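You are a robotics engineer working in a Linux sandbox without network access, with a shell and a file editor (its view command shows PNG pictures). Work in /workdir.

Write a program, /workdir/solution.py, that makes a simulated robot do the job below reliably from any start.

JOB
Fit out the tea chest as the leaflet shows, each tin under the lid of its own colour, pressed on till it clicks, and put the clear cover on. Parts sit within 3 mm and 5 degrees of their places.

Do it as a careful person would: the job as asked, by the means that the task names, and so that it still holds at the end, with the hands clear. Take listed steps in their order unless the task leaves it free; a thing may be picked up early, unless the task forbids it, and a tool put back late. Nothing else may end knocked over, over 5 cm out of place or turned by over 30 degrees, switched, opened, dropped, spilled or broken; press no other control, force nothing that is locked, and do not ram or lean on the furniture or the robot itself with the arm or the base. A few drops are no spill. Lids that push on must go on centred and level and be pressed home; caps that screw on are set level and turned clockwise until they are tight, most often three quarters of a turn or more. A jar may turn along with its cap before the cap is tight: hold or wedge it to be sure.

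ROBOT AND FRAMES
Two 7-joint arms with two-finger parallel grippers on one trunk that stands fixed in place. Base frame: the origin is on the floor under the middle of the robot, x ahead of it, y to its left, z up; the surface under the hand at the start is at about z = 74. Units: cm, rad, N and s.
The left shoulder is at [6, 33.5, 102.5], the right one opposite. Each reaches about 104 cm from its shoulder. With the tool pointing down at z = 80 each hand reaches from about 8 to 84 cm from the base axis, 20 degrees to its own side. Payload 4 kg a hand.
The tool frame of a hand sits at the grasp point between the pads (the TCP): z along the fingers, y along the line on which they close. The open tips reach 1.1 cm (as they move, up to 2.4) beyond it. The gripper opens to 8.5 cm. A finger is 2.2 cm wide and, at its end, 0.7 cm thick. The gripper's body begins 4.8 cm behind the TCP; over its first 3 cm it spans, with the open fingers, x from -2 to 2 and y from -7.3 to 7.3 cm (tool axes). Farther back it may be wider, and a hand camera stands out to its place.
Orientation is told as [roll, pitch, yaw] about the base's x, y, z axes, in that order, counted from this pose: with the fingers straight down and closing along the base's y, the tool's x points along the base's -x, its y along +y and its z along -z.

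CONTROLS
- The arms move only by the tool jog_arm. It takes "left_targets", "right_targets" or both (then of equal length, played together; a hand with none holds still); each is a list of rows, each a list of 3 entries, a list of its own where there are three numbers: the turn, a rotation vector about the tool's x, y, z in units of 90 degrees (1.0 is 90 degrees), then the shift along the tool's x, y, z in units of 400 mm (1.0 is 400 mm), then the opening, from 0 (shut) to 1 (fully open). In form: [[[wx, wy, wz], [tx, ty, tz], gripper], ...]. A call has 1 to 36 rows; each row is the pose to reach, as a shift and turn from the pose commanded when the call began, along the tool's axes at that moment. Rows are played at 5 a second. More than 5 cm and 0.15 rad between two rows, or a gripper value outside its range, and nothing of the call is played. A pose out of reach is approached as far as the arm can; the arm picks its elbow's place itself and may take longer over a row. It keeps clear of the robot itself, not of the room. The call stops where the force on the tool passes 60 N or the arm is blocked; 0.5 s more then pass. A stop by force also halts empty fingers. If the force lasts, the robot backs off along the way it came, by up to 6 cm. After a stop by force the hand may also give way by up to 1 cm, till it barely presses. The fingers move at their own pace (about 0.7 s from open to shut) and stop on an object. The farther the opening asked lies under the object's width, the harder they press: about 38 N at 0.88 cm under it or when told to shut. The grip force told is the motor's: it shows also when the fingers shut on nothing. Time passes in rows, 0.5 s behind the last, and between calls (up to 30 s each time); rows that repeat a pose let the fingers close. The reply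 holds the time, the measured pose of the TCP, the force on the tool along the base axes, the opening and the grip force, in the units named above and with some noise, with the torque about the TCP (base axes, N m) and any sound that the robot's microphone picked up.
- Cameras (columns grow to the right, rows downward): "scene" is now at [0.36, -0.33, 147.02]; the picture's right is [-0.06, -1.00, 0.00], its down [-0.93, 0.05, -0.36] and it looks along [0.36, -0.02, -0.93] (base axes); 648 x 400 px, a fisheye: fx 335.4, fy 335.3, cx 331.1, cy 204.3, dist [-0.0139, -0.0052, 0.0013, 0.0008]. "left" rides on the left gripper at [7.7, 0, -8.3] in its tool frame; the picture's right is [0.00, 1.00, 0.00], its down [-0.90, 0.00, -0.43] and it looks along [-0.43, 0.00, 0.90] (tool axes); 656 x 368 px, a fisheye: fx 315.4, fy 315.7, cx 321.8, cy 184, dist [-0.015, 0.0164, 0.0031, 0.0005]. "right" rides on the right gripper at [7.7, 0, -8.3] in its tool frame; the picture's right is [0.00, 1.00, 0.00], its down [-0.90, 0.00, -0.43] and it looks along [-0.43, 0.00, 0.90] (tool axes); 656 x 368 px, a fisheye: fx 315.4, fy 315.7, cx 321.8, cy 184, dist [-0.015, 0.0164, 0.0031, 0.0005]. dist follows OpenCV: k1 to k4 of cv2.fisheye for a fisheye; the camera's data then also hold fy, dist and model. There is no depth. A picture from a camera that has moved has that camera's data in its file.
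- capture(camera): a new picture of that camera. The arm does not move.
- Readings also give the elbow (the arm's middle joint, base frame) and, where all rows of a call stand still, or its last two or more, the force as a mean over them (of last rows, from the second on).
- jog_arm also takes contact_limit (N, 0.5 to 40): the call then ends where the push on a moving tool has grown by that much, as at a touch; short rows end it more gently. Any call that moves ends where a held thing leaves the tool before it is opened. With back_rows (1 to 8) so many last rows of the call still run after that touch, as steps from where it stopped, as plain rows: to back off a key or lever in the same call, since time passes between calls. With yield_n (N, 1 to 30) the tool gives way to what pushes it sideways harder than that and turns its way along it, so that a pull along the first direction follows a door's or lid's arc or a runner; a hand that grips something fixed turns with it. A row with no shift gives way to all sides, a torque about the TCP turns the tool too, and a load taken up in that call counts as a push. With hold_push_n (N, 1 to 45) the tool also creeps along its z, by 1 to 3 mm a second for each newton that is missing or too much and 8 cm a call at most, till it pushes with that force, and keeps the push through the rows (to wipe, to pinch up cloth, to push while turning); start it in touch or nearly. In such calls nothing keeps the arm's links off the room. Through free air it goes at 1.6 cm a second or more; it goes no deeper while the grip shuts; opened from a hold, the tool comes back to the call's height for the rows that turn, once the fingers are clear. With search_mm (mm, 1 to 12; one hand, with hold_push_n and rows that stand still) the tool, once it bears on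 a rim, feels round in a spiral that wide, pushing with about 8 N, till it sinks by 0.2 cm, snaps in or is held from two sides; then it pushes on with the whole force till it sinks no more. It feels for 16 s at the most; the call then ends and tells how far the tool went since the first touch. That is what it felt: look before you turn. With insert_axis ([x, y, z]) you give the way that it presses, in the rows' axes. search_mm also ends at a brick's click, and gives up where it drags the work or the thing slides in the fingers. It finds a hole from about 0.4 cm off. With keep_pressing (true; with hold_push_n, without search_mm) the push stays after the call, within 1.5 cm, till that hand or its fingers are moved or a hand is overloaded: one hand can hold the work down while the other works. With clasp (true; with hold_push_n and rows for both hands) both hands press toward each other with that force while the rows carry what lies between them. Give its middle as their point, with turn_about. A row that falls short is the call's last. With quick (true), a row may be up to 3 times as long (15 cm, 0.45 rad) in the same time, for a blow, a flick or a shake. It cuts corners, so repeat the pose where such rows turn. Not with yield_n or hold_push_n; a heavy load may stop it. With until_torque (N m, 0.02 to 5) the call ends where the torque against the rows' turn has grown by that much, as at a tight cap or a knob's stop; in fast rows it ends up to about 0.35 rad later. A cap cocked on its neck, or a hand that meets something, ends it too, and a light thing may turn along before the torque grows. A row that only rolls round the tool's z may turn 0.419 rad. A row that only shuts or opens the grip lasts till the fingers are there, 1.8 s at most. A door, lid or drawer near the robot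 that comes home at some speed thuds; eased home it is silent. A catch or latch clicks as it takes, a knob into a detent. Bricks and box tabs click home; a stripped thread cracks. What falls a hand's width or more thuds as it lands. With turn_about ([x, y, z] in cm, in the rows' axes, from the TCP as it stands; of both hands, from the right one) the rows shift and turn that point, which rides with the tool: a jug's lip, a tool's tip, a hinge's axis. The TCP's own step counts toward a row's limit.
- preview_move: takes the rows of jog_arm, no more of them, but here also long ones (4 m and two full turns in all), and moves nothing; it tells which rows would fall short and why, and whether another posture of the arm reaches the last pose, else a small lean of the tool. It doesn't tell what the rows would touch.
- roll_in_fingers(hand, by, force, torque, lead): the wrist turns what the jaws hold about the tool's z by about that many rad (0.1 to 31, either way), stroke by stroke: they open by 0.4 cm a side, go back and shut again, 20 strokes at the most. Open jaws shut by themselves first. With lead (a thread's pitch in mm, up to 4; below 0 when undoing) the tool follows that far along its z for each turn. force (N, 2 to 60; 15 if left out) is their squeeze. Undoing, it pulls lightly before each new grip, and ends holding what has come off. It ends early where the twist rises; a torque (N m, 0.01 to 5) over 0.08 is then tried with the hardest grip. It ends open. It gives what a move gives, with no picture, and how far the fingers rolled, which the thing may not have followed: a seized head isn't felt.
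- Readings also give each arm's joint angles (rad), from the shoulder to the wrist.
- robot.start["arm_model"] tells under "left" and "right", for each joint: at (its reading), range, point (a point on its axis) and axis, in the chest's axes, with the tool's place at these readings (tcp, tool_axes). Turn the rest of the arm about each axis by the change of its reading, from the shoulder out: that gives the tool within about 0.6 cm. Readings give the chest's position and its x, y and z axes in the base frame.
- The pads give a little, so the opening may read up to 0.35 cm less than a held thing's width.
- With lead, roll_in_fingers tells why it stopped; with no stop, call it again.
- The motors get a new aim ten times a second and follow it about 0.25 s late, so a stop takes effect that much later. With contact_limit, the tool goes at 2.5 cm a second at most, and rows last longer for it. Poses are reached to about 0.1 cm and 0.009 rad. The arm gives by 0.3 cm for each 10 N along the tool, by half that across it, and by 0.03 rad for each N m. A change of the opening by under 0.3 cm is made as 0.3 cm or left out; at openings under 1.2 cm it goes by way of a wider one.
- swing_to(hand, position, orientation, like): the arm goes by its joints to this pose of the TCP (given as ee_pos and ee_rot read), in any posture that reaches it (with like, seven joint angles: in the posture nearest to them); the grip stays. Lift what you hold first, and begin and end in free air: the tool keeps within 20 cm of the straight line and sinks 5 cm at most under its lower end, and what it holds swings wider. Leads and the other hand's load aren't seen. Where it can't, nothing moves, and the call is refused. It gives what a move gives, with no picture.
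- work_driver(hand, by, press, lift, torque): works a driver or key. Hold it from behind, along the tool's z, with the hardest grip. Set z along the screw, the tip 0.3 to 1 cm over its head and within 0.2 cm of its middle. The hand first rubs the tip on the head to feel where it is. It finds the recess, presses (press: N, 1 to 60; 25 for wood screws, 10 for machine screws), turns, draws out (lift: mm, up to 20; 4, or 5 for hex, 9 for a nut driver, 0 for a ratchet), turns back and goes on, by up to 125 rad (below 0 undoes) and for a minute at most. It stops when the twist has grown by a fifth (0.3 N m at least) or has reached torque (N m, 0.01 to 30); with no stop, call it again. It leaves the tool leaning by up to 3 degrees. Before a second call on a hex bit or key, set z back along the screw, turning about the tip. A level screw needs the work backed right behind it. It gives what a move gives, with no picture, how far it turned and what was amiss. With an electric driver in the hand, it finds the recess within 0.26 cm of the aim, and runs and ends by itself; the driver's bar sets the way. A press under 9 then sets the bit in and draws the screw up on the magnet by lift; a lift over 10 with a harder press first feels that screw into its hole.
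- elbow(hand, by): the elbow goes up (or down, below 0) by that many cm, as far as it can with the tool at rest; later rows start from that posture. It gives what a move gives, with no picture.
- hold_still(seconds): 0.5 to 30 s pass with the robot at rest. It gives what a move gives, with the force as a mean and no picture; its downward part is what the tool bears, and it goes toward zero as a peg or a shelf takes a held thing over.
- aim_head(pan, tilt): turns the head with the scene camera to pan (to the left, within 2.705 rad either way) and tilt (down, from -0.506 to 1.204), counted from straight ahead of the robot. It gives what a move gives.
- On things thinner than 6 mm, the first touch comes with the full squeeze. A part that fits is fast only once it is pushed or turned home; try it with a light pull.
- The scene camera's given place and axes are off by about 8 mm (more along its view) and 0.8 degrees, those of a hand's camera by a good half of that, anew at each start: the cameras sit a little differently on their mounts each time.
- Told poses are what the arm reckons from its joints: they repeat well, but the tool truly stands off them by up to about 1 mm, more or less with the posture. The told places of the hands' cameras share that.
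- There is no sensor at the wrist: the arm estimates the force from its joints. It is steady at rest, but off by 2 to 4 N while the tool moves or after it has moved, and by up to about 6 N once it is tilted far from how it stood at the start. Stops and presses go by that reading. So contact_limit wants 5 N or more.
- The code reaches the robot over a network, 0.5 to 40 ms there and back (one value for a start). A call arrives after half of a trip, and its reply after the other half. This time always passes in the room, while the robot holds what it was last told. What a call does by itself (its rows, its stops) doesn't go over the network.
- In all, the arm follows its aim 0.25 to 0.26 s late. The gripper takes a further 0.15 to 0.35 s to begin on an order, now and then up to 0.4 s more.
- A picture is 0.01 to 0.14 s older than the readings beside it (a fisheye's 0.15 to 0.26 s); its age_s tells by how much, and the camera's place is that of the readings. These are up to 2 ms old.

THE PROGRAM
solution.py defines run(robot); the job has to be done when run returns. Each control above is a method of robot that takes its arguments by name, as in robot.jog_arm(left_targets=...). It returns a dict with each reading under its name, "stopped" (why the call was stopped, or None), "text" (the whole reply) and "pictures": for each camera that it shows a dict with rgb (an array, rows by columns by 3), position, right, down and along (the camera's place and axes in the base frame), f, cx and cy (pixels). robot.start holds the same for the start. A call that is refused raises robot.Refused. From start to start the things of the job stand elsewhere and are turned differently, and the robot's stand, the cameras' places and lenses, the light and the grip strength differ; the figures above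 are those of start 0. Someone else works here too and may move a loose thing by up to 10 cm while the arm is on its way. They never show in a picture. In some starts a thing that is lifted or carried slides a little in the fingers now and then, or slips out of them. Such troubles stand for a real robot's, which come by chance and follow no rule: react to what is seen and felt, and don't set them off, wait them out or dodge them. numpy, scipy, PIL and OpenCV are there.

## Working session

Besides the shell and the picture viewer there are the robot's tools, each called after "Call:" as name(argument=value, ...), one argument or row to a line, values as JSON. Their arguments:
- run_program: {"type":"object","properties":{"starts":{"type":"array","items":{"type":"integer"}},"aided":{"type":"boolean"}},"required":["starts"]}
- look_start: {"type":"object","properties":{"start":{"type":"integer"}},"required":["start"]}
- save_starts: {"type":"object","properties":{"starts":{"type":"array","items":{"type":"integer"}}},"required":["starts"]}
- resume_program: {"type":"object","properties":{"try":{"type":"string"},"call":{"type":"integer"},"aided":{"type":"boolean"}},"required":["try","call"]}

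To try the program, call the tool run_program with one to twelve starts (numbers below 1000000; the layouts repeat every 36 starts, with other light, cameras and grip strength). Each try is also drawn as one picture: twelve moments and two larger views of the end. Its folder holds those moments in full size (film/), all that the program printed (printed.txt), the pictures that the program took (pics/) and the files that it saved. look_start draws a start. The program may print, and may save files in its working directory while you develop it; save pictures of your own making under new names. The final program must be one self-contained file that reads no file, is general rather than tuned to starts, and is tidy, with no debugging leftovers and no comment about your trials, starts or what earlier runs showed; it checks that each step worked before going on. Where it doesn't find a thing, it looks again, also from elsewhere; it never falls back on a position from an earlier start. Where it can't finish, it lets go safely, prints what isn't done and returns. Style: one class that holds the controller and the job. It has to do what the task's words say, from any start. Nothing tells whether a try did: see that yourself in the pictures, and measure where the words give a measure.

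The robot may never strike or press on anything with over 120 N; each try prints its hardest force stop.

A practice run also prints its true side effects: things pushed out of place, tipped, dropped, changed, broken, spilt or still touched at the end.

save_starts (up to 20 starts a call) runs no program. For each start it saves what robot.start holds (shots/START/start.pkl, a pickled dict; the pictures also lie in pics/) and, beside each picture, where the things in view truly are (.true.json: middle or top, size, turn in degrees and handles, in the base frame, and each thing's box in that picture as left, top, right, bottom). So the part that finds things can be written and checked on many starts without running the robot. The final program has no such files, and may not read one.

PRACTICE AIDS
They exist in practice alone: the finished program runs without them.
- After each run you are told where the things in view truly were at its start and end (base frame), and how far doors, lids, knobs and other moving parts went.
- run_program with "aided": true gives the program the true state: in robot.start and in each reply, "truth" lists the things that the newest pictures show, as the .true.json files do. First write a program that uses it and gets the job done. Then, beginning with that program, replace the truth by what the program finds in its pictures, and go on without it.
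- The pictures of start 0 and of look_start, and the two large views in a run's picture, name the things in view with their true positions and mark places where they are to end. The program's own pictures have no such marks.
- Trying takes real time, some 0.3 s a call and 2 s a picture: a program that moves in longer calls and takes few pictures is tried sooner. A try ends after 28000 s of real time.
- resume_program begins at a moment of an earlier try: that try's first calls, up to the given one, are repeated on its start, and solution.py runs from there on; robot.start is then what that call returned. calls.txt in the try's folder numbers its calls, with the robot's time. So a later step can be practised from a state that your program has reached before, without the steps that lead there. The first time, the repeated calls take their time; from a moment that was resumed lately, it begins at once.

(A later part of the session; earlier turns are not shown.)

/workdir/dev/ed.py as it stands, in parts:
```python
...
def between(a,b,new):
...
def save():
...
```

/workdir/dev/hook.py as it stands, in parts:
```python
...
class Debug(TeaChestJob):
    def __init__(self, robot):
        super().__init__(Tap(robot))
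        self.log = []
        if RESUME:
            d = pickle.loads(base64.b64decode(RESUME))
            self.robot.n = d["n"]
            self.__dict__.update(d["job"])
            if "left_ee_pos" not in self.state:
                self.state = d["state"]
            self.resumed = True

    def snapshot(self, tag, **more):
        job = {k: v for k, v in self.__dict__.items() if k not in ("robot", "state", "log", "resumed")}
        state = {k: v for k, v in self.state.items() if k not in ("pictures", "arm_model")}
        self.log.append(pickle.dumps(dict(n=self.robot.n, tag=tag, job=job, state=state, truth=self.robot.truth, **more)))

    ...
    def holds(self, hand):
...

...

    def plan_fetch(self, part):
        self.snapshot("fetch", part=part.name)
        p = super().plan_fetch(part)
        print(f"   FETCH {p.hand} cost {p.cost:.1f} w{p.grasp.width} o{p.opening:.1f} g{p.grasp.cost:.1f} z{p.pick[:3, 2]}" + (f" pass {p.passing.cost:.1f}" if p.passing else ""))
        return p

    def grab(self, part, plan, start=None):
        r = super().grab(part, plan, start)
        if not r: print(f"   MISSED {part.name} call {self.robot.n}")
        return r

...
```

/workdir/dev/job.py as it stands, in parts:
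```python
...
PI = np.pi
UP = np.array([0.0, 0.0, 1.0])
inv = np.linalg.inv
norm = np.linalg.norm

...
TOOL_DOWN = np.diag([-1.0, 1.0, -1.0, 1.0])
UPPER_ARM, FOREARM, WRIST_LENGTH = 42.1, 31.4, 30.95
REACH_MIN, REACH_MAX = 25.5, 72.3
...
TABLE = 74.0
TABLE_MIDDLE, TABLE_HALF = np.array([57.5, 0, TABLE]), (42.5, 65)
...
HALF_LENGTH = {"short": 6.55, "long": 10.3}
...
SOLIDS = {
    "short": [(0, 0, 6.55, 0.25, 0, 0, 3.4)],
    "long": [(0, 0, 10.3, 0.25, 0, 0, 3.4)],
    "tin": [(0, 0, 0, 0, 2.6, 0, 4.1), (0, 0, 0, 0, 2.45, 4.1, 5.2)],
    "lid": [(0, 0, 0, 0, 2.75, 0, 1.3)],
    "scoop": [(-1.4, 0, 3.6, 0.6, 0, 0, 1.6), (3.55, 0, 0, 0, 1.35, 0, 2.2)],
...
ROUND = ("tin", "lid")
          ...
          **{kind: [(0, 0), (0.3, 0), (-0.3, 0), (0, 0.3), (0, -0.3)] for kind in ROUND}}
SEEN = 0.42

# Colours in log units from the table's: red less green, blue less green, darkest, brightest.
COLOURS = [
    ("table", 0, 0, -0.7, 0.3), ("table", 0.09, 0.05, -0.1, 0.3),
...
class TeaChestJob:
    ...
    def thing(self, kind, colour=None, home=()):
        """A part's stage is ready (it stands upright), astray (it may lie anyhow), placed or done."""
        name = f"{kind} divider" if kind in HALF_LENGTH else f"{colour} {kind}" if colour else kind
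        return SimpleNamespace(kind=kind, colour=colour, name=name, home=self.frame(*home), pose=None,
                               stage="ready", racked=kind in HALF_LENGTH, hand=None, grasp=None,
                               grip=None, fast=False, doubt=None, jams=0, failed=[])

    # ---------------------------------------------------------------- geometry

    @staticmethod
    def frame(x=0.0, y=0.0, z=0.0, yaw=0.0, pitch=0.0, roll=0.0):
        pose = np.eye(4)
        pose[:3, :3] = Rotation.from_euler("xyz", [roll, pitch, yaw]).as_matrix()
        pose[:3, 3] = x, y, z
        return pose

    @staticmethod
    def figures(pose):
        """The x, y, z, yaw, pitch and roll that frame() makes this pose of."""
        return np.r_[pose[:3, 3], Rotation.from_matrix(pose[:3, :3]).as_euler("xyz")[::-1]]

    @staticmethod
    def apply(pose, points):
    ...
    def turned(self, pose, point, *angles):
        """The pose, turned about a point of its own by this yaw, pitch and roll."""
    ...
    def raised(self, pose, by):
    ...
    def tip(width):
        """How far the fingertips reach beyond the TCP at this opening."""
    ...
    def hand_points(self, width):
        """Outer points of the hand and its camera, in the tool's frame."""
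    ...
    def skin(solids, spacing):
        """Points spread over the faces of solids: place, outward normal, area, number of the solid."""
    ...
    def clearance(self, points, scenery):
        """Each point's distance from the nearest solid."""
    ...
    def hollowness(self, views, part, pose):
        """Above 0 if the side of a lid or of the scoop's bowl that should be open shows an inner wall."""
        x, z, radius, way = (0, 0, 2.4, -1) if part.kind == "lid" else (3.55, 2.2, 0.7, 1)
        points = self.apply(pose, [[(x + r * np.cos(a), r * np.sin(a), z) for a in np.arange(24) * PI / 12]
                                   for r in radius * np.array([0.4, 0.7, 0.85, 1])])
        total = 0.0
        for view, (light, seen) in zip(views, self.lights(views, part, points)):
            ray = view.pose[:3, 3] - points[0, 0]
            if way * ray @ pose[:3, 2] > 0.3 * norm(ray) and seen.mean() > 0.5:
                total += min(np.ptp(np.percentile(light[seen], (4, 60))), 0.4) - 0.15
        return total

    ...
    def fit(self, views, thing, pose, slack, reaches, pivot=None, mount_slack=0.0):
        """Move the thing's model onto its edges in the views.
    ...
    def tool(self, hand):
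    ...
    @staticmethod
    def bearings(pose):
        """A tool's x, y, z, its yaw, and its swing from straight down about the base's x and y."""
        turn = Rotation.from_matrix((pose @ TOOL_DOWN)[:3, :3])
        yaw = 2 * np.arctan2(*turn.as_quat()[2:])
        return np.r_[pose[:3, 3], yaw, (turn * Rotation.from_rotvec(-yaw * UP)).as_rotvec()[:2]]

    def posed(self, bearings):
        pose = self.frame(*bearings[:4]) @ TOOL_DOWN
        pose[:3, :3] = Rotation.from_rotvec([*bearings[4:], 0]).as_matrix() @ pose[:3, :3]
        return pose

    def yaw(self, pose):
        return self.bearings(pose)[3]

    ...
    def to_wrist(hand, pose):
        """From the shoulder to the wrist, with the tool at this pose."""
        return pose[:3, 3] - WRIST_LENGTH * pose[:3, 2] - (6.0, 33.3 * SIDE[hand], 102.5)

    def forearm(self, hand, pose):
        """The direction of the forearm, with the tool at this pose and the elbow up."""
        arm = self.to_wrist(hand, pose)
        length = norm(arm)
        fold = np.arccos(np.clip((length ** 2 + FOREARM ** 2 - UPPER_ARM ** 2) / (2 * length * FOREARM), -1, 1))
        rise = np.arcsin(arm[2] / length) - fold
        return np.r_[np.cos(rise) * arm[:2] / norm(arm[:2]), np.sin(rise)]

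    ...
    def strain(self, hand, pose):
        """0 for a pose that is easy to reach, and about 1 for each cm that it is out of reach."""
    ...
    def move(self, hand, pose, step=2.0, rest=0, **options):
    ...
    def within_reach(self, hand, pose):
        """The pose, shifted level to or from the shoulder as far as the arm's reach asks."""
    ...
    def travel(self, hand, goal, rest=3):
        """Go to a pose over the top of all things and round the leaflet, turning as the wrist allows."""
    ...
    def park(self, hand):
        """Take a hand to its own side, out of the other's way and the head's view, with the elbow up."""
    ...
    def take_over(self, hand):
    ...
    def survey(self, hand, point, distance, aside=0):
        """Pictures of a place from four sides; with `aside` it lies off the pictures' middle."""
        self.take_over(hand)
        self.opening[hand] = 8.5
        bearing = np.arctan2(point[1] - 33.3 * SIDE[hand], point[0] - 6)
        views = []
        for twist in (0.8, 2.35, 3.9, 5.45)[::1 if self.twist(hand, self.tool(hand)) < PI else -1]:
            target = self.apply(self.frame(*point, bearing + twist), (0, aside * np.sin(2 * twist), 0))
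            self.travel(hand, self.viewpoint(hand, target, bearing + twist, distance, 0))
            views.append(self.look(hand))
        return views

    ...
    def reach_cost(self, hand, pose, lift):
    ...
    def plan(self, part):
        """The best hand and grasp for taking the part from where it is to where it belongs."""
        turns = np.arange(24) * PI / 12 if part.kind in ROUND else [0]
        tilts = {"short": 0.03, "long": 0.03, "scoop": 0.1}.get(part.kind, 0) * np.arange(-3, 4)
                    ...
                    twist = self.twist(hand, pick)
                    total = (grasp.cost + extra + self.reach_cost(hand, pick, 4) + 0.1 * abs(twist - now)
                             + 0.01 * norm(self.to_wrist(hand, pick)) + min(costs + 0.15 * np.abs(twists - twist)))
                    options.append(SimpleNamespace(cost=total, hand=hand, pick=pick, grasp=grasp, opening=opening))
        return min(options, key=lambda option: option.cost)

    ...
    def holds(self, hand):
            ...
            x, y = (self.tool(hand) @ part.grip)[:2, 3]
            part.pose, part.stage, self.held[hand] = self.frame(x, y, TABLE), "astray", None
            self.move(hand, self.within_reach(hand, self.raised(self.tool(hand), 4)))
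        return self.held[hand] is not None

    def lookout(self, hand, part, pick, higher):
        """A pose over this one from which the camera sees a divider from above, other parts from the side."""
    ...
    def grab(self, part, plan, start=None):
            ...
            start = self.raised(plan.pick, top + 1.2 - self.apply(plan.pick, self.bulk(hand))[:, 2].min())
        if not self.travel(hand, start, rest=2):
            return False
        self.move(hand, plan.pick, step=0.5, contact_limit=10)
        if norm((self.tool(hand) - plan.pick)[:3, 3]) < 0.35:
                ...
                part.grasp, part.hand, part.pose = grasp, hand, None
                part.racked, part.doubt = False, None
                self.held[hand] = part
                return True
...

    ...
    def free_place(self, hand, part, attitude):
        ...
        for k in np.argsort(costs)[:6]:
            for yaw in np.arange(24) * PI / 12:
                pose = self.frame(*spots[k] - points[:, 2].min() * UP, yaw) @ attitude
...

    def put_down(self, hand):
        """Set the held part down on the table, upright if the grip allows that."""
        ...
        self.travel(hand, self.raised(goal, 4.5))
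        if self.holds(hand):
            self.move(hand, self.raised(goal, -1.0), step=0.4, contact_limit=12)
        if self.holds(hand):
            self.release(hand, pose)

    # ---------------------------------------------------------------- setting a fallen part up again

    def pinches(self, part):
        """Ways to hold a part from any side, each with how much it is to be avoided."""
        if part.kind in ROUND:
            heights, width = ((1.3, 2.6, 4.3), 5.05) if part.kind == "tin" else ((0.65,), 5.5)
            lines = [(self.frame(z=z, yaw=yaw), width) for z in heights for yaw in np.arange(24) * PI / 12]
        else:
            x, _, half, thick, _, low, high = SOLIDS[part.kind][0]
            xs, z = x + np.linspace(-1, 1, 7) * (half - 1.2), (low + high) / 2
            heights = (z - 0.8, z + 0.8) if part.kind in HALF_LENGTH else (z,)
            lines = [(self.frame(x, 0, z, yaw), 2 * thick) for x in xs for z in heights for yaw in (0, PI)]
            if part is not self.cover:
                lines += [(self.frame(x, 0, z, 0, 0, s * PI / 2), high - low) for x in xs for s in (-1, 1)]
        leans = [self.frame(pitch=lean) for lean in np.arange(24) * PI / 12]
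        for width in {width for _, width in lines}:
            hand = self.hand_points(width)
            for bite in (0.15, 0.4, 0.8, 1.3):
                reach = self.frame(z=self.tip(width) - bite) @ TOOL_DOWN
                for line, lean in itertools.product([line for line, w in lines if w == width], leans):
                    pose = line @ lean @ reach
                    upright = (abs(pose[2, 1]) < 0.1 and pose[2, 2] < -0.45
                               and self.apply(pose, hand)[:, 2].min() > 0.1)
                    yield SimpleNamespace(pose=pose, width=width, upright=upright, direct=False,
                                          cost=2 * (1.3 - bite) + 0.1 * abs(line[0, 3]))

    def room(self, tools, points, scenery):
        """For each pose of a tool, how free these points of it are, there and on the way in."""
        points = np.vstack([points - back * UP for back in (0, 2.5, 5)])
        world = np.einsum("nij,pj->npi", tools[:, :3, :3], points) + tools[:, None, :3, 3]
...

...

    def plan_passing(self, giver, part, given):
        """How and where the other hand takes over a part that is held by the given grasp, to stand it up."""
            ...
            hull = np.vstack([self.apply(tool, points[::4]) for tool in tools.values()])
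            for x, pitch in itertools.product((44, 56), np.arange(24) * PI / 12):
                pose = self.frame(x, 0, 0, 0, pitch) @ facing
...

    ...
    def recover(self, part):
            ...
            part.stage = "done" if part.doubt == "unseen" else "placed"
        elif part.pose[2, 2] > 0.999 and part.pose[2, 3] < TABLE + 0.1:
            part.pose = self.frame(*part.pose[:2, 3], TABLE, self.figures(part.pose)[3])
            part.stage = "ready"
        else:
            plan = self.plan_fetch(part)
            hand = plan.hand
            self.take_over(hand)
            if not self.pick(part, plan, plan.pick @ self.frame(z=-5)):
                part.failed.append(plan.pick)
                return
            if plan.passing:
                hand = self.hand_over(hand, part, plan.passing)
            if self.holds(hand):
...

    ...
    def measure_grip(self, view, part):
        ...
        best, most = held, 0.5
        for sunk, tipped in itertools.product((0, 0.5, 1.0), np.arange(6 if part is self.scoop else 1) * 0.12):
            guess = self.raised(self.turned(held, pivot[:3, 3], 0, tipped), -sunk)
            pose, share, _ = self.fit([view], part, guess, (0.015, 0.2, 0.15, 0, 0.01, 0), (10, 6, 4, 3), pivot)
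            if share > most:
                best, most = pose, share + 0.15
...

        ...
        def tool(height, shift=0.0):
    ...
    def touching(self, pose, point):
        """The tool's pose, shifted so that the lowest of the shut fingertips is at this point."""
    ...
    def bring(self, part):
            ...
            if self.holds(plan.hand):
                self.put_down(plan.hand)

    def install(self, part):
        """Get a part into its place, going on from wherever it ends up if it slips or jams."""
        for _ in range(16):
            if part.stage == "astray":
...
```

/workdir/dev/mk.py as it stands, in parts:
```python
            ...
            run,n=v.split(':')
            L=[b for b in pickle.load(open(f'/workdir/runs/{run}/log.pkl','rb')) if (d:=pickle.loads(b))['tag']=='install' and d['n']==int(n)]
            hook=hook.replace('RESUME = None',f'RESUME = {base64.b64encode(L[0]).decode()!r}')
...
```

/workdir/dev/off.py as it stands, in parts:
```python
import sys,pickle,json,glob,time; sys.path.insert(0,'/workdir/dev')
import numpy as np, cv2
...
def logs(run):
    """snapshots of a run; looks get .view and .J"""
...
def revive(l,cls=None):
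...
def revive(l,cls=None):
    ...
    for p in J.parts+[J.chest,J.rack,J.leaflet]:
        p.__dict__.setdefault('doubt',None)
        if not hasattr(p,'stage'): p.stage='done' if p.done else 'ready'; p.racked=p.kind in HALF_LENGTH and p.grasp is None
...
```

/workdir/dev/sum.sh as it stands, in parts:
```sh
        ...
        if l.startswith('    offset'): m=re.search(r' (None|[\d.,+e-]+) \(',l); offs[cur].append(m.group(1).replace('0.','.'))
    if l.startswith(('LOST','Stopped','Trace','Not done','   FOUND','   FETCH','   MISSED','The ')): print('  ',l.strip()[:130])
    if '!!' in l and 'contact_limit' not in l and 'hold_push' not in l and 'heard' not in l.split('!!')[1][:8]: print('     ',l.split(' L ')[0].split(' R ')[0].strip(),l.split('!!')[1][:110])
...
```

View /tmp/a.png

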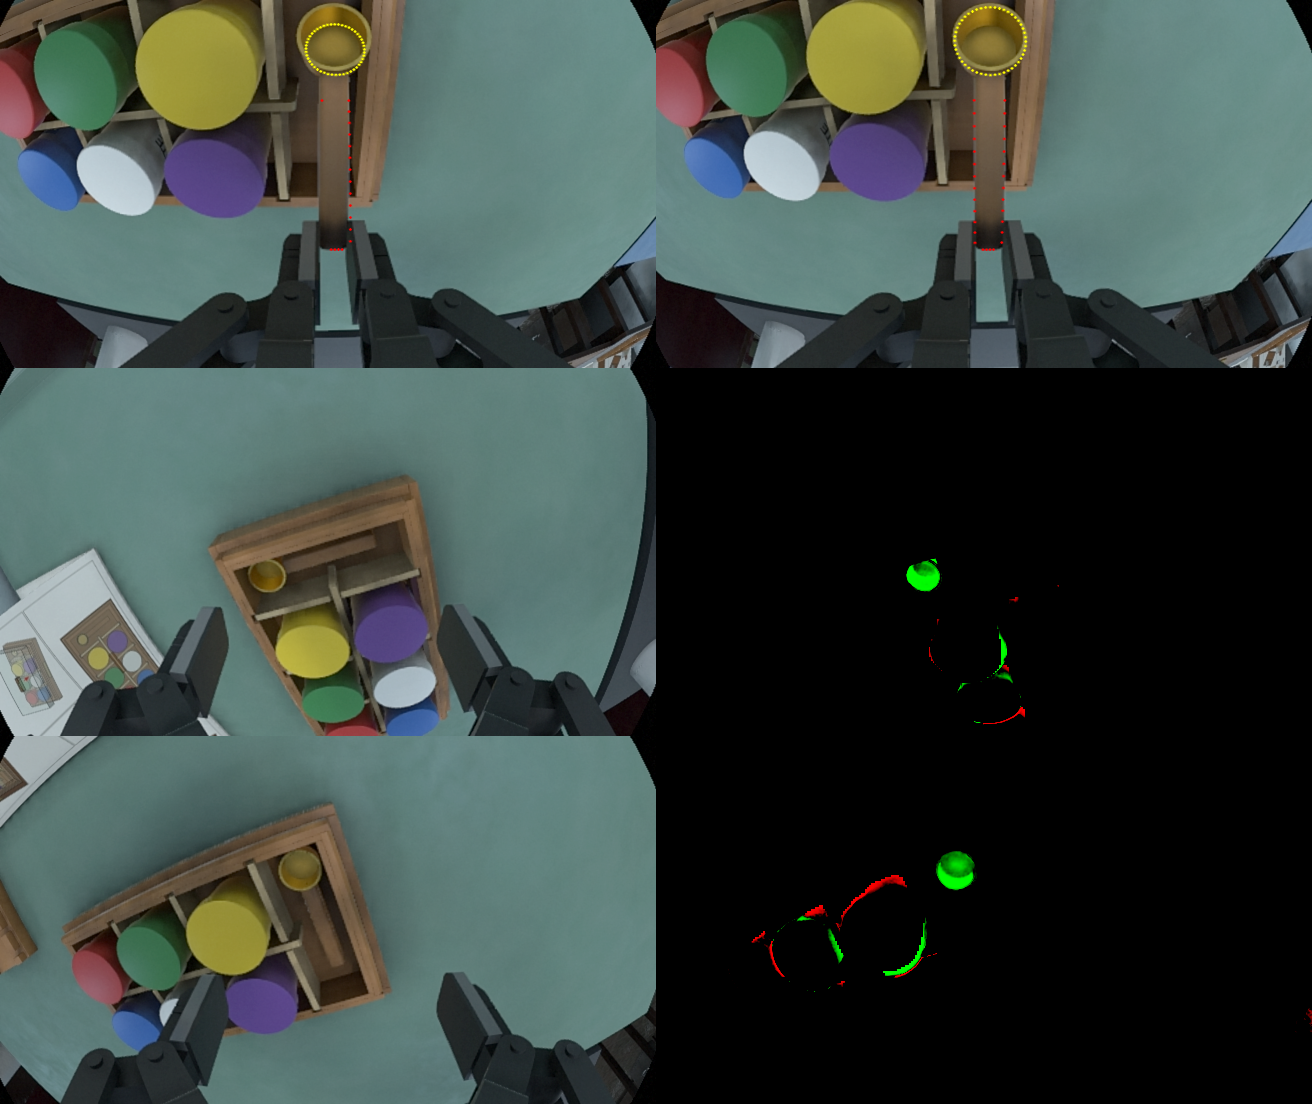

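```bash
cd /workdir; cat > /tmp/e2.py <<'P'
import sys; sys.path.insert(0,'/workdir/dev'); import ed; from ed import *
rep('''        for sunk, tipped in itertools.product((0, 0.5, 1.0), np.arange(6 if part is self.scoop else 1) * 0.12):
            guess = self.raised(self.turned(held, pivot[:3, 3], 0, tipped), -sunk)
            pose, share, _ = self.fit([view], part, guess, (0.015, 0.2, 0.15, 0, 0.01, 0), (10, 6, 4, 3), pivot)
''','''        for sunk in (0,) if part is self.scoop else (0, 0.5, 1.0):
            pose, share, _ = self.fit([view], part, self.raised(held, -sunk),
                                      (0.015, 0.2, 0.15, 0, 0.01, 0), (10, 6, 4, 3), pivot)
''')
rep('''            part.pose, part.stage, self.held[hand] = self.frame(x, y, TABLE), "astray", None
''','''            part.pose, part.stage, self.held[hand] = self.frame(x, y, TABLE), "astray", None
            home = self.chest.pose @ part.home
            if part is self.scoop and norm(home[:2, 3] - (x, y)) < 5:
                part.pose, part.stage = home, "placed"
''')
save()
P
python3 /tmp/e2.py; for r in 018_start1 018_start3 019_start1 019_start2 019_start4 019_start5; do echo "## $r"; grep -h -E "^(LOST|   FOUND|   FETCH|   MISSED|Stopped)" runs/$r/log.txt | cut -c1-150 | sed -E 's/ err\[[^]]*\]//; s/ call [0-9]+//' | head -70; done | cut -c1-110 | head -150
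```

```text
## 018_start1
LOST short divider at (59.39 13.63 90.39 | 27.1 -0.1 179.8)
   FOUND short divider tilt 1 (64.48 19.48 79.19 | -126.7 0.4 0.4) 0.3deg
   FETCH left cost 0.6 w0.5 o2.9 g0.0 z[ 0.01  0.   -1.  ]
   FOUND short divider tilt 0 (36.03 26.97 74.00 | 179.9 0.0 0.0) -0.1deg
LOST short divider at (74.39 27.13 86.15 | -90.8 0.3 -179.8)
   FOUND short divider tilt 3 (74.27 27.09 75.95 | 89.1 -0.3 2.9) 0.1deg
   FETCH left cost 4.7 w0.5 o1.7 g1.0 z[-0.05  0.01 -1.  ]
   FOUND short divider tilt 0 (35.94 26.94 74.00 | -15.3 -0.0 -0.0) -0.3deg
LOST long divider at (58.07 7.73 90.82 | -56.2 -1.4 -178.3)
   FOUND long divider tilt 0 (59.81 11.66 74.00 | 144.9 0.0 0.0) -0.1deg
LOST yellow tin at (47.84 14.51 92.26 | -12.6 -0.5 179.8)
   FOUND yellow tin tilt 0 (42.31 21.66 74.00 | -63.5 0.0 0.0)
   MISSED yellow tin
   MISSED yellow tin
   MISSED yellow tin
LOST purple tin at (70.78 2.54 92.59 | -7.1 -11.3 -179.7)
   FOUND purple tin tilt 0 (80.41 1.88 74.00 | 14.8 0.0 0.0)
LOST green lid at (54.70 -25.45 88.80 | 33.6 -0.2 180.0)
   FOUND green lid tilt 0 (59.48 -31.35 74.00 | 133.6 0.0 0.0)
   FOUND green lid tilt 0 (39.00 -41.98 74.00 | 165.0 0.0 0.0)
   FOUND green lid tilt 0 (39.10 -42.02 74.00 | 0.5 0.0 0.0)
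   FOUND green lid tilt 0 (39.08 -42.00 74.00 | -99.7 0.0 0.0)
   FOUND yellow lid tilt 0 (39.00 -42.03 74.00 | -111.8 0.0 0.0)
   FOUND yellow lid tilt 0 (36.00 -41.95 74.00 | -32.6 0.0 0.0)
   FOUND yellow lid tilt 0 (39.05 -42.02 74.00 | 20.6 0.0 0.0)
   FOUND yellow lid tilt 0 (38.98 -42.05 74.00 | -5.0 0.0 0.0)
   FOUND yellow lid tilt 0 (39.08 -42.03 74.00 | 77.7 0.0 -0.0)
Stopped the yellow lid could not be put in its place
LOST blue lid at (39.93 -15.51 89.48 | 58.1 -0.2 179.8)
   FOUND blue lid tilt 152 (48.46 -16.73 76.35 | -79.5 27.9 -180.0)
   FETCH right cost 9.9 w5.5 o7.9 g0.0 z[ 0.01 -0.04 -1.  ] pass 3.4
   MISSED blue lid
   FOUND blue lid tilt 0 (56.59 -24.08 74.00 | -166.1 0.0 0.0)
LOST white lid at (42.98 -25.11 88.49 | -45.8 -0.1 -179.8)
   FOUND white lid tilt 0 (43.24 -28.27 74.00 | -42.9 0.0 0.0)
   FOUND white lid tilt 0 (57.06 -23.97 74.00 | -157.3 0.0 0.0)
   FOUND white lid tilt 0 (57.01 -24.06 74.00 | 69.0 0.0 0.0)
   FOUND white lid tilt 0 (57.08 -24.04 74.00 | 129.7 0.0 0.0)
   FOUND white lid tilt 0 (56.96 -24.05 74.00 | -133.6 0.0 0.0)
Stopped the white lid could not be put in its place
LOST purple lid at (50.67 -27.47 88.83 | 35.4 -0.1 179.9)
   FOUND purple lid tilt 0 (50.98 -35.83 74.00 | 35.6 0.0 0.0)
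   MISSED purple lid
   MISSED purple lid
   MISSED purple lid
   MISSED purple lid
   MISSED purple lid
   MISSED purple lid
   MISSED purple lid
   MISSED purple lid
   MISSED purple lid
   MISSED purple lid
   MISSED purple lid
   MISSED purple lid
   MISSED purple lid
Stopped the purple lid could not be put in its place
LOST scoop at (69.02 -4.81 89.97 | -5.9 -5.9 175.7)
   FOUND scoop tilt 180 (68.84 -8.18 76.20 | 164.8 0.0 -180.0) -1.2deg truetilt 177
   FETCH right cost 9.2 w1.2 o3.6 g0.0 z[-0. -0. -1.] pass 4.5
   FOUND scoop tilt 8 (51.15 21.00 73.87 | 60.2 -5.1 -6.1) 0.2deg
   FETCH left cost 2.3 w1.2 o3.6 g1.8 z[ 0.14  0.02 -0.99]
   FOUND scoop tilt 0 (51.03 21.08 74.00 | 164.1 -0.0 0.0) -0.9deg
LOST scoop at (54.73 17.92 89.35 | -19.6 -1.0 179.2)
   FOUND scoop tilt 0 (51.08 21.03 74.00 | 164.8 -0.0 0.0) -0.2deg
LOST cover at (73.16 -30.34 94.29 | 12.0 -10.6 177.6)
   FOUND cover tilt 0 (77.12 -34.73 74.00 | 91.4 -0.0 0.0) 1.4deg
## 018_start3
LOST short divider at (58.70 4.91 90.38 | 3.2 -0.2 180.0)
   FOUND short divider tilt 89 (60.45 10.45 78.25 | 24.5 1.2 -88.7) -0.5deg truetilt 90
   FETCH left cost 9.5 w3.4 o5.8 g1.5 z[-0.26 -0.1  -0.96] pass 0.7
   FOUND short divider tilt 0 (36.00 -44.96 74.00 | 45.0 -0.0 0.0) -0.0deg
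LOST short divider at (64.72 16.83 90.31 | 50.7 -0.1 180.0)
   FOUND short divider tilt 87 (67.72 23.42 75.97 | -93.1 15.8 -86.5) -0.1deg truetilt 91
   FETCH left cost 7.9 w3.4 o5.8 g1.4 z[ 0.06  0.01 -1.  ] pass 1.5
   FOUND short divider tilt 0 (36.04 -45.06 74.00 | -15.1 -0.0 -0.0) -0.1deg
LOST long divider at (66.48 21.99 90.35 | 88.1 0.1 -179.9)
   FOUND long divider tilt 90 (69.77 26.59 77.01 | -93.8 0.6 90.1) 0.2deg truetilt 90
   FETCH left cost 5.8 w3.4 o5.8 g0.3 z[ 0.    0.01 -1.  ] pass 0.8
   FOUND long divider tilt 0 (36.03 -44.86 74.00 | 60.0 -0.0 0.0) 0.0deg
LOST green tin at (58.61 18.88 92.36 | -36.3 0.0 179.9)
   FOUND green tin tilt 90 (57.39 20.42 76.58 | 165.5 90.0 -180.0) truetilt 90
   FETCH left cost 8.0 w5.05 o7.4 g2.3 z[ 0.13 -0.53 -0.84] pass 0.7
   FOUND green tin tilt 0 (36.14 -36.01 74.00 | 48.2 0.0 0.0)
LOST yellow tin at (28.41 24.95 92.34 | -44.5 0.0 -179.8)
   FOUND yellow tin tilt 0 (29.41 24.16 74.00 | 42.4 0.0 0.0)
LOST purple tin at (42.44 19.52 92.39 | -31.1 0.0 179.7)
   FOUND purple tin tilt 0 (43.50 21.39 74.00 | 89.1 0.0 0.0)
LOST red lid at (58.93 -14.42 88.83 | -6.0 -4.7 179.8)
   FOUND red lid tilt 0 (58.87 -22.46 74.00 | -97.0 0.0 0.0)
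   MISSED red lid
LOST green lid at (52.41 -21.28 88.90 | 12.6 0.1 180.0)
   FOUND green lid tilt 0 (50.66 -27.80 74.00 | 70.4 0.0 0.0)
LOST white lid at (58.91 -32.45 88.41 | -3.7 -0.2 -179.9)
   FOUND white lid tilt 0 (59.86 -35.77 74.00 | 45.8 0.0 -0.0)
LOST purple lid at (34.18 -20.42 88.36 | 22.5 0.1 -179.9)
   FOUND purple lid tilt 0 (34.32 -20.56 74.00 | 165.6 0.0 0.0)
LOST scoop at (68.34 -6.82 89.67 | 67.0 0.9 -176.7)
   FOUND scoop tilt 90 (70.42 -3.21 75.04 | 40.1 -5.2 -90.0) 89.1deg truetilt 90
   FETCH right cost 9.0 w1.6 o4.0 g1.1 z[ 0.07  0.06 -1.  ] pass 2.7
   FOUND scoop tilt 0 (45.07 29.89 74.00 | -59.4 -0.0 -0.0) 0.6deg
LOST cover at (69.84 -23.04 93.57 | 90.5 -0.1 180.0)
   FOUND cover tilt 0 (71.70 -30.30 74.00 | 89.3 -0.0 0.0) -1.7deg
## 019_start1
LOST red tin at (36.06 -6.26 91.11 | -28.8 -0.2 179.9)
   FOUND red tin tilt 168 (37.74 -12.82 79.61 | 76.8 11.6 180.0) truetilt 180
   FETCH right cost 11.5 w5.05 o7.4 g2.3 z[-0.12  0.05 -0.99] pass 1.8
   FOUND red tin tilt 0 (60.14 15.10 74.00 | -37.1 0.0 0.0)
   FOUND yellow tin tilt 0 (47.51 21.42 74.00 | -45.1 0.0 0.0)
   FOUND yellow tin tilt 0 (47.54 21.44 74.00 | -156.0 0.0 0.0)
   FOUND yellow tin tilt 0 (47.50 21.44 74.00 | 73.2 0.0 -0.0)
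   MISSED white tin
## 019_start2
LOST cover at (79.38 -40.08 87.33 | -26.7 -5.7 -179.8)
   FOUND cover tilt 0 (79.59 -40.13 74.00 | 152.8 -0.0 0.0) -0.2deg
## 019_start4
LOST long divider at (77.40 19.85 90.45 | -90.6 0.1 -175.1)
   FOUND long divider tilt 147 (86.00 22.29 76.92 | -96.3 -0.0 146.8) -0.3deg truetilt 149
   FETCH left cost 52.1 w0.5 o2.9 g1.8 z[-0.01 -0.62 -0.78] pass 1.4
   MISSED long divider
   FOUND long divider tilt 147 (85.92 22.17 76.96 | -96.5 -0.1 147.2) -0.5deg truetilt 149
   FETCH left cost 51.4 w0.5 o2.9 g1.8 z[-0.   -0.63 -0.78] pass 1.8
   MISSED long divider
   FOUND long divider tilt 145 (86.03 22.21 76.87 | -96.5 0.0 145.2) -0.5deg truetilt 149
   FETCH left cost 58.9 w0.5 o2.9 g1.8 z[-0.03 -0.62 -0.78] pass 1.4
   MISSED long divider
   FOUND long divider tilt 147 (85.94 22.23 76.94 | -96.4 -0.0 147.3) -0.4deg truetilt 149
   FETCH left cost 54.4 w0.5 o2.9 g1.8 z[-0.   -0.62 -0.78] pass 1.8
   MISSED long divider
   FOUND long divider tilt 148 (85.95 22.22 76.97 | -96.4 -0.1 147.5) -0.4deg truetilt 149
   FETCH left cost 54.3 w0.5 o2.9 g2.1 z[ 0.   -0.63 -0.78] pass 1.1
   MISSED long divider
   FOUND long divider tilt 147 (85.93 22.28 76.94 | -96.5 -0.0 147.4) -0.5deg truetilt 149
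   FETCH left cost 54.5 w0.5 o2.9 g1.9 z[ 0.04  0.44 -0.9 ] pass 1.7
   MISSED long divider
   FOUND long divider tilt 145 (86.02 22.22 76.90 | -96.4 -0.1 145.2) -0.4deg truetilt 149
   FETCH left cost 60.2 w0.5 o2.9 g2.1 z[-0.03 -0.62 -0.78] pass 1.7
   MISSED long divider
   FOUND long divider tilt 147 (85.93 22.24 76.95 | -96.4 -0.0 147.4) -0.4deg truetilt 149
   FETCH left cost 56.6 w0.5 o2.9 g1.8 z[-0.   -0.62 -0.78] pass 1.4
   MISSED long divider
   FOUND long divider tilt 147 (85.98 22.35 76.94 | -96.3 0.0 147.3) -0.3deg truetilt 149
   FETCH left cost 57.4 w0.5 o2.9 g1.8 z[-0.   -0.62 -0.78] pass 1.8
   MISSED long divider
   FOUND long divider tilt 147 (85.96 22.24 76.94 | -96.5 -0.1 146.9) -0.5deg truetilt 149
   FETCH left cost 58.8 w0.5 o2.9 g2.1 z[-0.01 -0.62 -0.78] pass 1.1
   MISSED long divider
   FOUND long divider tilt 147 (85.96 22.24 76.94 | -96.4 0.0 146.6) -0.4deg truetilt 149
   FETCH left cost 59.7 w0.5 o2.9 g1.9 z[ 0.03  0.44 -0.9 ] pass 1.7
   MISSED long divider
```

```bash
cd /workdir; cat > /tmp/e3.py <<'P'
import sys; sys.path.insert(0,'/workdir/dev'); import ed; from ed import *
rep("return pose[:3, 3] - WRIST_LENGTH * pose[:3, 2] - (6.0, 33.3 * SIDE[hand], 102.5)",
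    "return pose[..., :3, 3] - WRIST_LENGTH * pose[..., :3, 2] - SHOULDER * (1, SIDE[hand], 1)")
rep("UPPER_ARM, FOREARM,","SHOULDER = np.array([6.0, 33.3, 102.5])\nUPPER_ARM, FOREARM,")
rep("        bearing = np.arctan2(point[1] - 33.3 * SIDE[hand], point[0] - 6)\n","        bearing = self.bearing(hand, point)\n")
rep('''    def forearm(self, hand, pose):''','''    @staticmethod
    def bearing(hand, point):
        """The direction in which a point lies from the shoulder."""
        return np.arctan2(point[1] - SHOULDER[1] * SIDE[hand], point[0] - SHOULDER[0])

    def forearm(self, hand, pose):''')
ed.s=ed.s.replace("def bearings(pose)","def stance(pose)").replace("self.bearings(","self.stance(").replace("def posed(self, bearings)","def posed(self, stance)").replace("*bearings[","*stance[")
between("    def pinches(self, part):","    def room(",'''    def pinches(self, part):
        """Ways to hold a part from any side, each with how much it is to be avoided."""
        x, _, half, thick, _, low, high = SOLIDS[part.kind][0]
        if part.kind in ROUND:
            heights, width = ((1.3, 2.6, 4.3), 5.05) if part.kind == "tin" else ((0.65,), 5.5)
            high = SOLIDS[part.kind][-1][6]
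            groups = [([self.frame(z=z, yaw=yaw) for z in heights for yaw in CIRCLE], width, 0)]
            xs, short_of_axis = [0], 2.2
        else:
            xs, z, short_of_axis = x + np.linspace(-1, 1, 7) * (half - 1.2), (low + high) / 2, 0
            heights = (z - 0.8, z + 0.8) if part.kind in HALF_LENGTH else (z,)
            groups = [([self.frame(x, 0, z, yaw) for x in xs for z in heights for yaw in (0, PI)], 2 * thick, 0)]
        if part is not self.cover:
            groups.append(([self.frame(x, 0, (low + high) / 2, roll=s * PI / 2) for x in xs for s in (-1, 1)],
                           high - low, short_of_axis))
        leans = [self.frame(pitch=lean) for lean in CIRCLE]
        for (lines, width, back), bite in itertools.product(groups, (0.15, 0.4, 0.8, 1.3)):
            hand = self.hand_points(width)
            reach = self.frame(z=self.tip(width) - bite + back) @ TOOL_DOWN
            for line, lean in itertools.product(lines, leans):
                pose = line @ lean @ reach
                upright = (abs(pose[2, 1]) < 0.1 and pose[2, 2] < -0.45
                           and self.apply(pose, hand)[:, 2].min() > 0.1)
                yield SimpleNamespace(pose=pose, width=width, upright=upright, direct=False,
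                                      cost=2 * (1.3 - bite) + back / 2 + 0.1 * abs(line[0, 3]))

''')
rep("UP = np.array([0.0, 0.0, 1.0])\n","UP = np.array([0.0, 0.0, 1.0])\nCIRCLE = np.arange(24) * PI / 12\n")
ed.s=ed.s.replace("in np.arange(24) * PI / 12]","in CIRCLE]").replace("in np.arange(24) * PI / 12:","in CIRCLE:").replace("(44, 56), np.arange(24) * PI / 12)","(44, 56), CIRCLE)").replace("turns = np.arange(24) * PI / 12 if","turns = CIRCLE if")
between("    def plan_fetch(self, part):","    def plan_passing(",'''    def surroundings(self, part):
        return [s for s in self.scenery(part) if self.clearance(part.pose[:3, 3], [s]) < 26]

    @staticmethod
    def misses(part, pick):
        """How often about this grasp has missed the part where it lies."""
        return sum(np.abs(pick - missed).max() < 0.8 for missed in part.missed)

    def plan_fetch(self, part):
        """The best hand and pinch for lifting a part as it lies, with the plan to hand it over if need be.

        Gives None if no pinch has room and is in reach.
        """
        scenery = self.surroundings(part)
        options = []
        for width, group in itertools.groupby(self.pinches(part), lambda grasp: grasp.width):
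            ways = []
            for grasp, tilt in itertools.product(group, (0, 0.25, 0.5) if width < 1.5 else (0,)):
                pick = part.pose @ grasp.pose
                if pick[2, 2] < -0.45 and tilt < abs(pick[2, 1]) + 0.15:
                    pick = self.turned(pick, (self.tip(width) - 0.3) * UP, 0, 0, np.copysign(tilt, pick[2, 1]))
                    ways.append((grasp, pick, grasp.cost + 4 * (not grasp.upright) + 6 * tilt))
            picks = np.array([way[1] for way in ways]).reshape(-1, 4, 4)
            shut, above = self.room(picks, self.hand_points(width), scenery)
            for gap in (1.2, 2.4):
                points = self.hand_points(width + gap)
                room = np.minimum(shut, self.room(picks, points, scenery)[0])
                own = self.room(picks, points, [(part.pose, SOLIDS[part.kind])])[0]
                extras = (4 * np.maximum(0, 0.8 - room) + 30 * np.maximum(0, 0.1 - np.minimum(room, own))
                          + 60 * np.maximum(0, 0.05 - above) + 3 * (1 + picks[:, 2, 2]) + 1.5 * (gap < 2))
                options += [SimpleNamespace(cost=cost + extra, hand=hand, pick=pick, grasp=grasp,
                                            opening=width + gap, passing=None)
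                            for (grasp, pick, cost), extra in zip(ways, extras) for hand in SIDE
                            if cost + extra < HOPELESS and norm(self.to_wrist(hand, pick)) < REACH_MAX + 1]
        plans = sorted(options, key=lambda plan: plan.cost)[:800]
        for plan in plans:
            plan.cost += (self.reach_cost(plan.hand, plan.pick, 5) + 3 * self.misses(part, plan.pick)
                          + 0.01 * norm(self.to_wrist(plan.hand, plan.pick)))
        tried = []
        for plan in sorted((plan for plan in plans if plan.cost < HOPELESS), key=lambda plan: plan.cost):
            if plan.grasp.upright:
                tried.append(plan)
                break
            if len(tried) < 6 and all(np.abs(plan.pick - other.pick).max() > 0.9 for other in tried):
                plan.passing = self.plan_passing(plan.hand, part, plan.grasp)
                plan.cost += plan.passing.cost
                tried.append(plan)
        return min(tried, key=lambda plan: plan.cost, default=None)

    def sweeps(self, points, scenery):
        """For a part with these points: level shifts toward free room in easy reach, each with its cost."""
        lengths = np.arange(0, 9.1, 0.5)
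        for angle in CIRCLE:
            way = np.array([np.cos(angle), np.sin(angle), 0])
            track = points + lengths[:, None, None] * way
            room = self.clearance(track, scenery)
            squeeze = np.maximum.accumulate(np.maximum(0, min(room[0].min(), 0) - room.min(1)))
            reach = norm(np.abs(track[..., :2]) - SHOULDER[:2], axis=-1)
            brink = np.maximum(0, np.abs(track - TABLE_MIDDLE)[..., :2] - TABLE_HALF + 15).sum(-1)
            costs = (2 * np.maximum(0, 4 - room) + 0.4 * np.maximum(0, np.abs(reach - 50) - 14) + brink).mean(1)
            costs += 15 * squeeze + 0.05 * lengths + 2 * np.maximum(0, 3 - lengths) - costs[0]
            yield costs.min(), way, lengths[costs.argmin()]

    def plan_shove(self, part):
        """The best hand, first pose and shift for pushing a part with the shut fingertips."""
        scenery, own = self.surroundings(part), [(part.pose, SOLIDS[part.kind])]
        points, fingers = self.apply(part.pose, self.skin(own[0][1], 0.8)[:, :3]), self.hand_points(0)
        middle = points.mean(0)
        stances = [(hand, abs(lean), self.touching(
            self.frame(yaw=self.bearing(hand, middle), pitch=-lean) @ self.frame(yaw=twist) @ TOOL_DOWN, 0))
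            for hand in SIDE for lean in (-0.35, 0, 0.35, 0.7, 1.0) for twist in (PI / 2, PI, -PI / 2)]
        options = []
        for cost, way, length in sorted(self.sweeps(points, scenery), key=lambda sweep: sweep[0])[:12]:
            across = (points - middle) @ np.cross(UP, way)
            for aside, height, back in itertools.product((0, -0.4, 0.4, -0.8, 0.8), (0.1, 0.5, 0.8), (2, 3.5)):
                lane = points[np.abs(across - aside * across.max()) < 0.9]
                level = max(lane[:, 2].min() + height * np.ptp(lane[:, 2]), TABLE + 0.15)
                lane = lane[lane[:, 2] > min(level, lane[:, 2].max() - 0.1)]
                start = self.frame(*lane[(lane @ way).argmin(), :2] - back * way[:2], level)
                shift = self.frame(*(length + back - 1) * way)
                options += [SimpleNamespace(cost=cost + 2 * abs(aside) + 2 * lean + height + 0.2 * back, hand=hand,
                                            start=start @ pose, shift=shift) for hand, lean, pose in stances]
        best = None
        for plan in sorted(options, key=lambda option: option.cost):
            if best and plan.cost > best.cost:
                break
            plan.cost += (5 * max(self.strain(plan.hand, pose) for pose in (plan.start, plan.shift @ plan.start))
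                          + 3 * self.misses(part, plan.start))
            if not best or plan.cost < best.cost:
                descent = self.apply(plan.start, fingers) + np.arange(0, 7, 1.5)[:, None, None] * UP
                track = descent[0] + np.linspace(0, 1, 9)[:, None, None] * plan.shift[:3, 3]
                room = min(self.clearance(descent, scenery + own).min(), self.clearance(track, scenery).min())
                plan.cost += 3 * max(0, 1 - room) + 20 * max(0, 0.2 - room)
                best = plan if not best or plan.cost < best.cost else best
        return best

    def shove(self, part):
        """Push a part that cannot be taken where it lies."""
        plan = self.plan_shove(part)
        hand, start = plan.hand, plan.start
        self.take_over(hand)
        self.opening[hand] = 0
        part.missed.append(start)
        if self.travel(hand, self.raised(start, 4)) and self.move(hand, start, step=0.5, contact_limit=10):
            self.move(hand, plan.shift @ start, step=0.4, contact_limit=10)
            part.pose = self.frame(*(self.tool(hand) - start)[:3, 3] * (0.8, 0.8, 0)) @ part.pose
        self.move(hand, self.within_reach(hand, self.frame(*4 * UP - 0.2 * plan.shift[:3, 3]) @ self.tool(hand)))

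''')
rep('''        elif part.pose[2, 2] > 0.999 and part.pose[2, 3] < TABLE + 0.1:
            part.pose = self.frame(*part.pose[:2, 3], TABLE, self.figures(part.pose)[3])
            part.stage = "ready"
        else:
            plan = self.plan_fetch(part)
            hand = plan.hand
            self.take_over(hand)
            if not self.pick(part, plan, plan.pick @ self.frame(z=-5)):
                part.failed.append(plan.pick)
                return
            if plan.passing:
''','''            return
        if part.pose[2, 2] > 0.999 and part.pose[2, 3] < TABLE + 0.1 and len(part.missed) % 3 < 2:
            part.pose = self.frame(*part.pose[:2, 3], TABLE, self.figures(part.pose)[3])
            part.stage = "ready"
            return
        plan = self.plan_fetch(part) if len(part.missed) % 3 < 2 else None
        if not plan:
            self.shove(part)
            return
        hand = plan.hand
        self.take_over(hand)
        if self.pick(part, plan, plan.pick @ self.frame(z=-5)):
            if plan.passing:
''')
rep('''            if self.holds(hand):
                self.put_down(hand)
            self.park(hand)

''','''            if self.holds(hand):
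                self.put_down(hand)
            self.park(hand)

''')
rep("jams=0, failed=[])","jams=0, missed=[])")
rep('''        if not self.travel(hand, start, rest=2):
            return False
''','''        part.missed.append(plan.pick)
        if not self.travel(hand, start, rest=2):
            return False
''')
rep("part.racked, part.doubt = False, None\n","part.racked, part.doubt, part.missed = False, None, []\n")
rep('''                self.put_down(plan.hand)

    def install''','''                self.put_down(plan.hand)
        elif len(part.missed) % 3 == 2 and not part.racked:
            part.stage = "astray"

    def install''')
rep("total = (grasp.cost + extra + self.reach_cost(hand, pick, 4) + 0.1 * abs(twist - now)\n","total = (grasp.cost + extra + self.reach_cost(hand, pick, 4) + 0.1 * abs(twist - now)\n                             + self.misses(part, pick)\n")
rep("SEEN = 0.42\n","SEEN = 0.42\n# The cost above which a pinch is not worth trying.\nHOPELESS = 16\n")
save()
P
python3 /tmp/e3.py; cd dev; python3 - <<'P'
import re
h=open('hook.py').read()
h=h.replace('''        print(f"   FETCH {p.hand} cost''','''        if p: print(f"   FETCH {p.hand} cost''')
h=h.replace('''    def grab(self, part, plan, start=None):''','''    def plan_shove(self, part):
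        self.snapshot("shove", part=part.name)
        p = super().plan_shove(part)
        print(f"   SHOVE {p.hand} cost {p.cost:.1f} from {p.start[:3, 3]} z{p.start[:3, 2]} by {p.shift[:2, 3]}")
        return p

    def grab(self, part, plan, start=None):''')
h=h.replace('''            self.resumed = True
''','''            self.resumed = True
            self.clicked = False
            for p in self.parts:
                p.__dict__.setdefault("fast", False); p.__dict__.setdefault("missed", [])
''')
open('hook.py','w').write(h)
o=open('off.py').read()
o=o.replace("p.__dict__.setdefault('doubt',None)","p.__dict__.setdefault('doubt',None); p.__dict__.setdefault('fast',False); p.__dict__.setdefault('missed',[])")
open('off.py','w').write(o)
s=open('sum.sh').read().replace("'   FETCH',","'   FETCH','   SHOVE',"); open('sum.sh','w').write(s)
m=open('mk.py').read().replace("['tag']=='install' and","['tag'] in ('install','fetch','shove') and"); open('mk.py','w').write(m)
P
cat > t27.py <<'P'
from off import *
for run in sys.argv[1:]:
  seen=set()
  for l in logs(run):
    if l['tag']=='fetch':
        J=revive(l); part=J.parts[l['job']['dropped'][1]]; key=tuple(np.round(part.pose[:2,3]/2))
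        if key in seen: continue
        seen.add(key)
        t=time.time(); p=J.plan_fetch(part); t1=time.time(); q=J.plan_shove(part)
        print(run,l['n'],part.name,J.figures(part.pose)[:3], p and f"{p.cost:.1f} w{p.grasp.width} {p.passing and round(p.passing.cost,1)}",f"{t1-t:.0f}s | {q.hand} {q.cost:.1f}",q.start[:3,3],q.start[:3,2],q.shift[:2,3],f"{time.time()-t1:.0f}s")
P
python3 t27.py 019_start4 018_start1 018_start3 019_start1 019_start5 2>&1 | grep -v -i "gimbal\|return np"
```

```text
019_start4 91 long divider [86.   22.29 76.92] None 16s | left 2.2 [87.68 35.95 78.02] [ 0.34 -0.05 -0.94] [ -2.98 -11.11] 4s
018_start1 52 short divider [64.48 19.48 79.19] 0.6 w0.5 None 9s | left -1.2 [68.15 18.19 83.32] [ 0.  0. -1.] [-9.09  5.25] 2s
018_start1 98 short divider [74.27 27.09 75.95] 4.7 w0.5 None 6s | left -0.9 [74.33 18.52 80.07] [ 0.  0. -1.] [ 0. 10.] 18s
018_start1 801 blue lid [ 48.46 -16.73  76.35] 9.9 w5.5 3.4 9s | right 0.9 [ 43.96 -17.74  78.03] [ 0.  0. -1.] [10.  0.] 48s
018_start1 1344 scoop [68.84 -8.18 76.2 ] 9.2 w1.2 4.5 7s | right 0.2 [68.93 -3.96 77.18] [ 0.  0. -1.] [ -2.98 -11.11] 0s
018_start1 1369 scoop [51.15 21.   73.87] 2.3 w1.2 None 4s | left 1.0 [46.67 20.76 76.57] [ 0.  0. -1.] [5.5 0. ] 1s
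018_start3 57 short divider [60.45 10.45 78.25] 9.5 w3.4 0.7 11s | left 0.8 [58.01  6.73 80.88] [ 0.  0. -1.] [ 2.98 11.11] 25s
018_start3 113 short divider [67.72 23.42 75.97] 7.9 w3.4 1.5 11s | left 2.4 [69.08 31.64 79.64] [ 0.  0. -1.] [-0.  -6.5] 8s
018_start3 170 long divider [69.77 26.59 77.01] 5.8 w3.4 0.8 11s | left 1.5 [64.21 23.77 79.19] [ 0.  0. -1.] [ 3.86 -1.04] 4s
018_start3 240 green tin [57.39 20.42 76.58] 6.7 w5.2 1.0 34s | left -0.3 [63.98 17.44 80.54] [ 0.  0. -1.] [-8.23  4.75] 4s
018_start3 584 scoop [70.42 -3.21 75.04] 9.0 w1.6 2.7 7s | right -0.4 [71.14  3.71 77.23] [ 0.31  0.15 -0.94] [ -0.  -11.5] 1s
019_start1 110 red tin [ 37.74 -12.82  79.61] 11.5 w5.05 1.8 22s | left 2.0 [ 33.81 -15.43  81.29] [ 0.  0. -1.] [3.9  2.25] 6s
019_start5 74 short divider [71.66 32.02 76.01] 4.3 w0.5 None 7s | left -0.0 [72.37 23.55 80.14] [ 0.  0. -1.] [-2.59  9.66] 6s
019_start5 148 red tin [62.77 55.   76.58] 1.1 w5.05 None 4s | left -6.5 [62.36 63.73 76.92] [ 0.  0. -1.] [ -0.  -11.5] 0s
```

```bash
cd /workdir; python3 dev/mk.py dbg only=long resume=019_start4:91
```

```text
ok 1843
```

Call:
resume_program(
  try="019_start4",
  call=91,
  aided=true,
)

```text
start 4: the program ran to its end; ended at 396 s after 62 calls; force stops 0; side effects: none; picture: runs/021_start4/film.png
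truly, at the start (base frame, cm): tea chest middle [62.5, -3.0, 76.1], turned -90.0 degrees; short divider middle [71.1, 22.8, 77.5], turned -90.0 degrees; short divider middle [74.1, 22.8, 77.5], turned -90.0 degrees; short divider middle [77.1, 22.7, 77.5], turned -90.0 degrees; long divider middle [80.1, 22.7, 77.5], turned -90.0 degrees; red tea tin middle [63.9, 36.8, 76.6], turned 146.0 degrees; green tea tin middle [61.0, 26.0, 76.6], turned 156.0 degrees; yellow tea tin middle [44.8, 47.5, 76.6], turned -56.0 degrees; blue tea tin middle [53.6, 38.2, 76.6], turned -126.0 degrees; white tea tin middle [40.3, 23.1, 76.6], turned -76.0 degrees; purple tea tin middle [42.1, 5.1, 76.6], turned -145.0 degrees; tea scoop middle [53.4, -26.6, 75.1], turned -10.0 degrees; clear chest cover middle [84.4, -40.9, 77.0], turned -18.0 degrees; red tin lid middle [47.9, -45.5, 74.6], turned -4.0 degrees; green tin lid middle [59.6, -48.5, 74.6], turned -84.0 degrees; yellow tin lid middle [42.6, -3.8, 74.6], turned -107.0 degrees
truly, at the end (base frame, cm): tea chest middle [62.5, -3.0, 76.1], turned -90.0 degrees; short divider middle [62.5, 2.7, 76.4], turned 180.0 degrees; short divider middle [62.4, -3.9, 76.4], turned -180.0 degrees; short divider middle [62.5, -10.4, 76.4], turned -180.0 degrees; long divider middle [62.5, -1.0, 76.4], turned -90.0 degrees; red tea tin middle [63.9, 36.8, 76.6], turned 146.0 degrees; green tea tin middle [61.0, 26.0, 76.6], turned 156.0 degrees; yellow tea tin middle [44.8, 47.5, 76.6], turned -56.0 degrees; blue tea tin middle [53.6, 38.2, 76.6], turned -126.0 degrees; white tea tin middle [40.3, 23.1, 76.6], turned -76.0 degrees; purple tea tin middle [42.1, 5.1, 76.6], turned -145.0 degrees; tea scoop middle [53.4, -26.6, 75.1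], turned -10.0 degrees; clear chest cover middle [84.4, -40.9, 77.0], turned -18.0 degrees; red tin lid middle [47.9, -45.5, 74.6], turned -4.0 degrees; green tin lid middle [59.6, -48.5, 74.6], turned -84.0 degrees; yellow tin lid middle [42.6, -3.8, 74.6], turned -107.0 degrees
Not done: red tin, green tin, yellow tin, blue tin, white tin, purple tin, red lid, green lid, yellow lid, blue lid, white lid, purple lid, scoop, cover
calls 153 cpu 78 robot time 396.3
```

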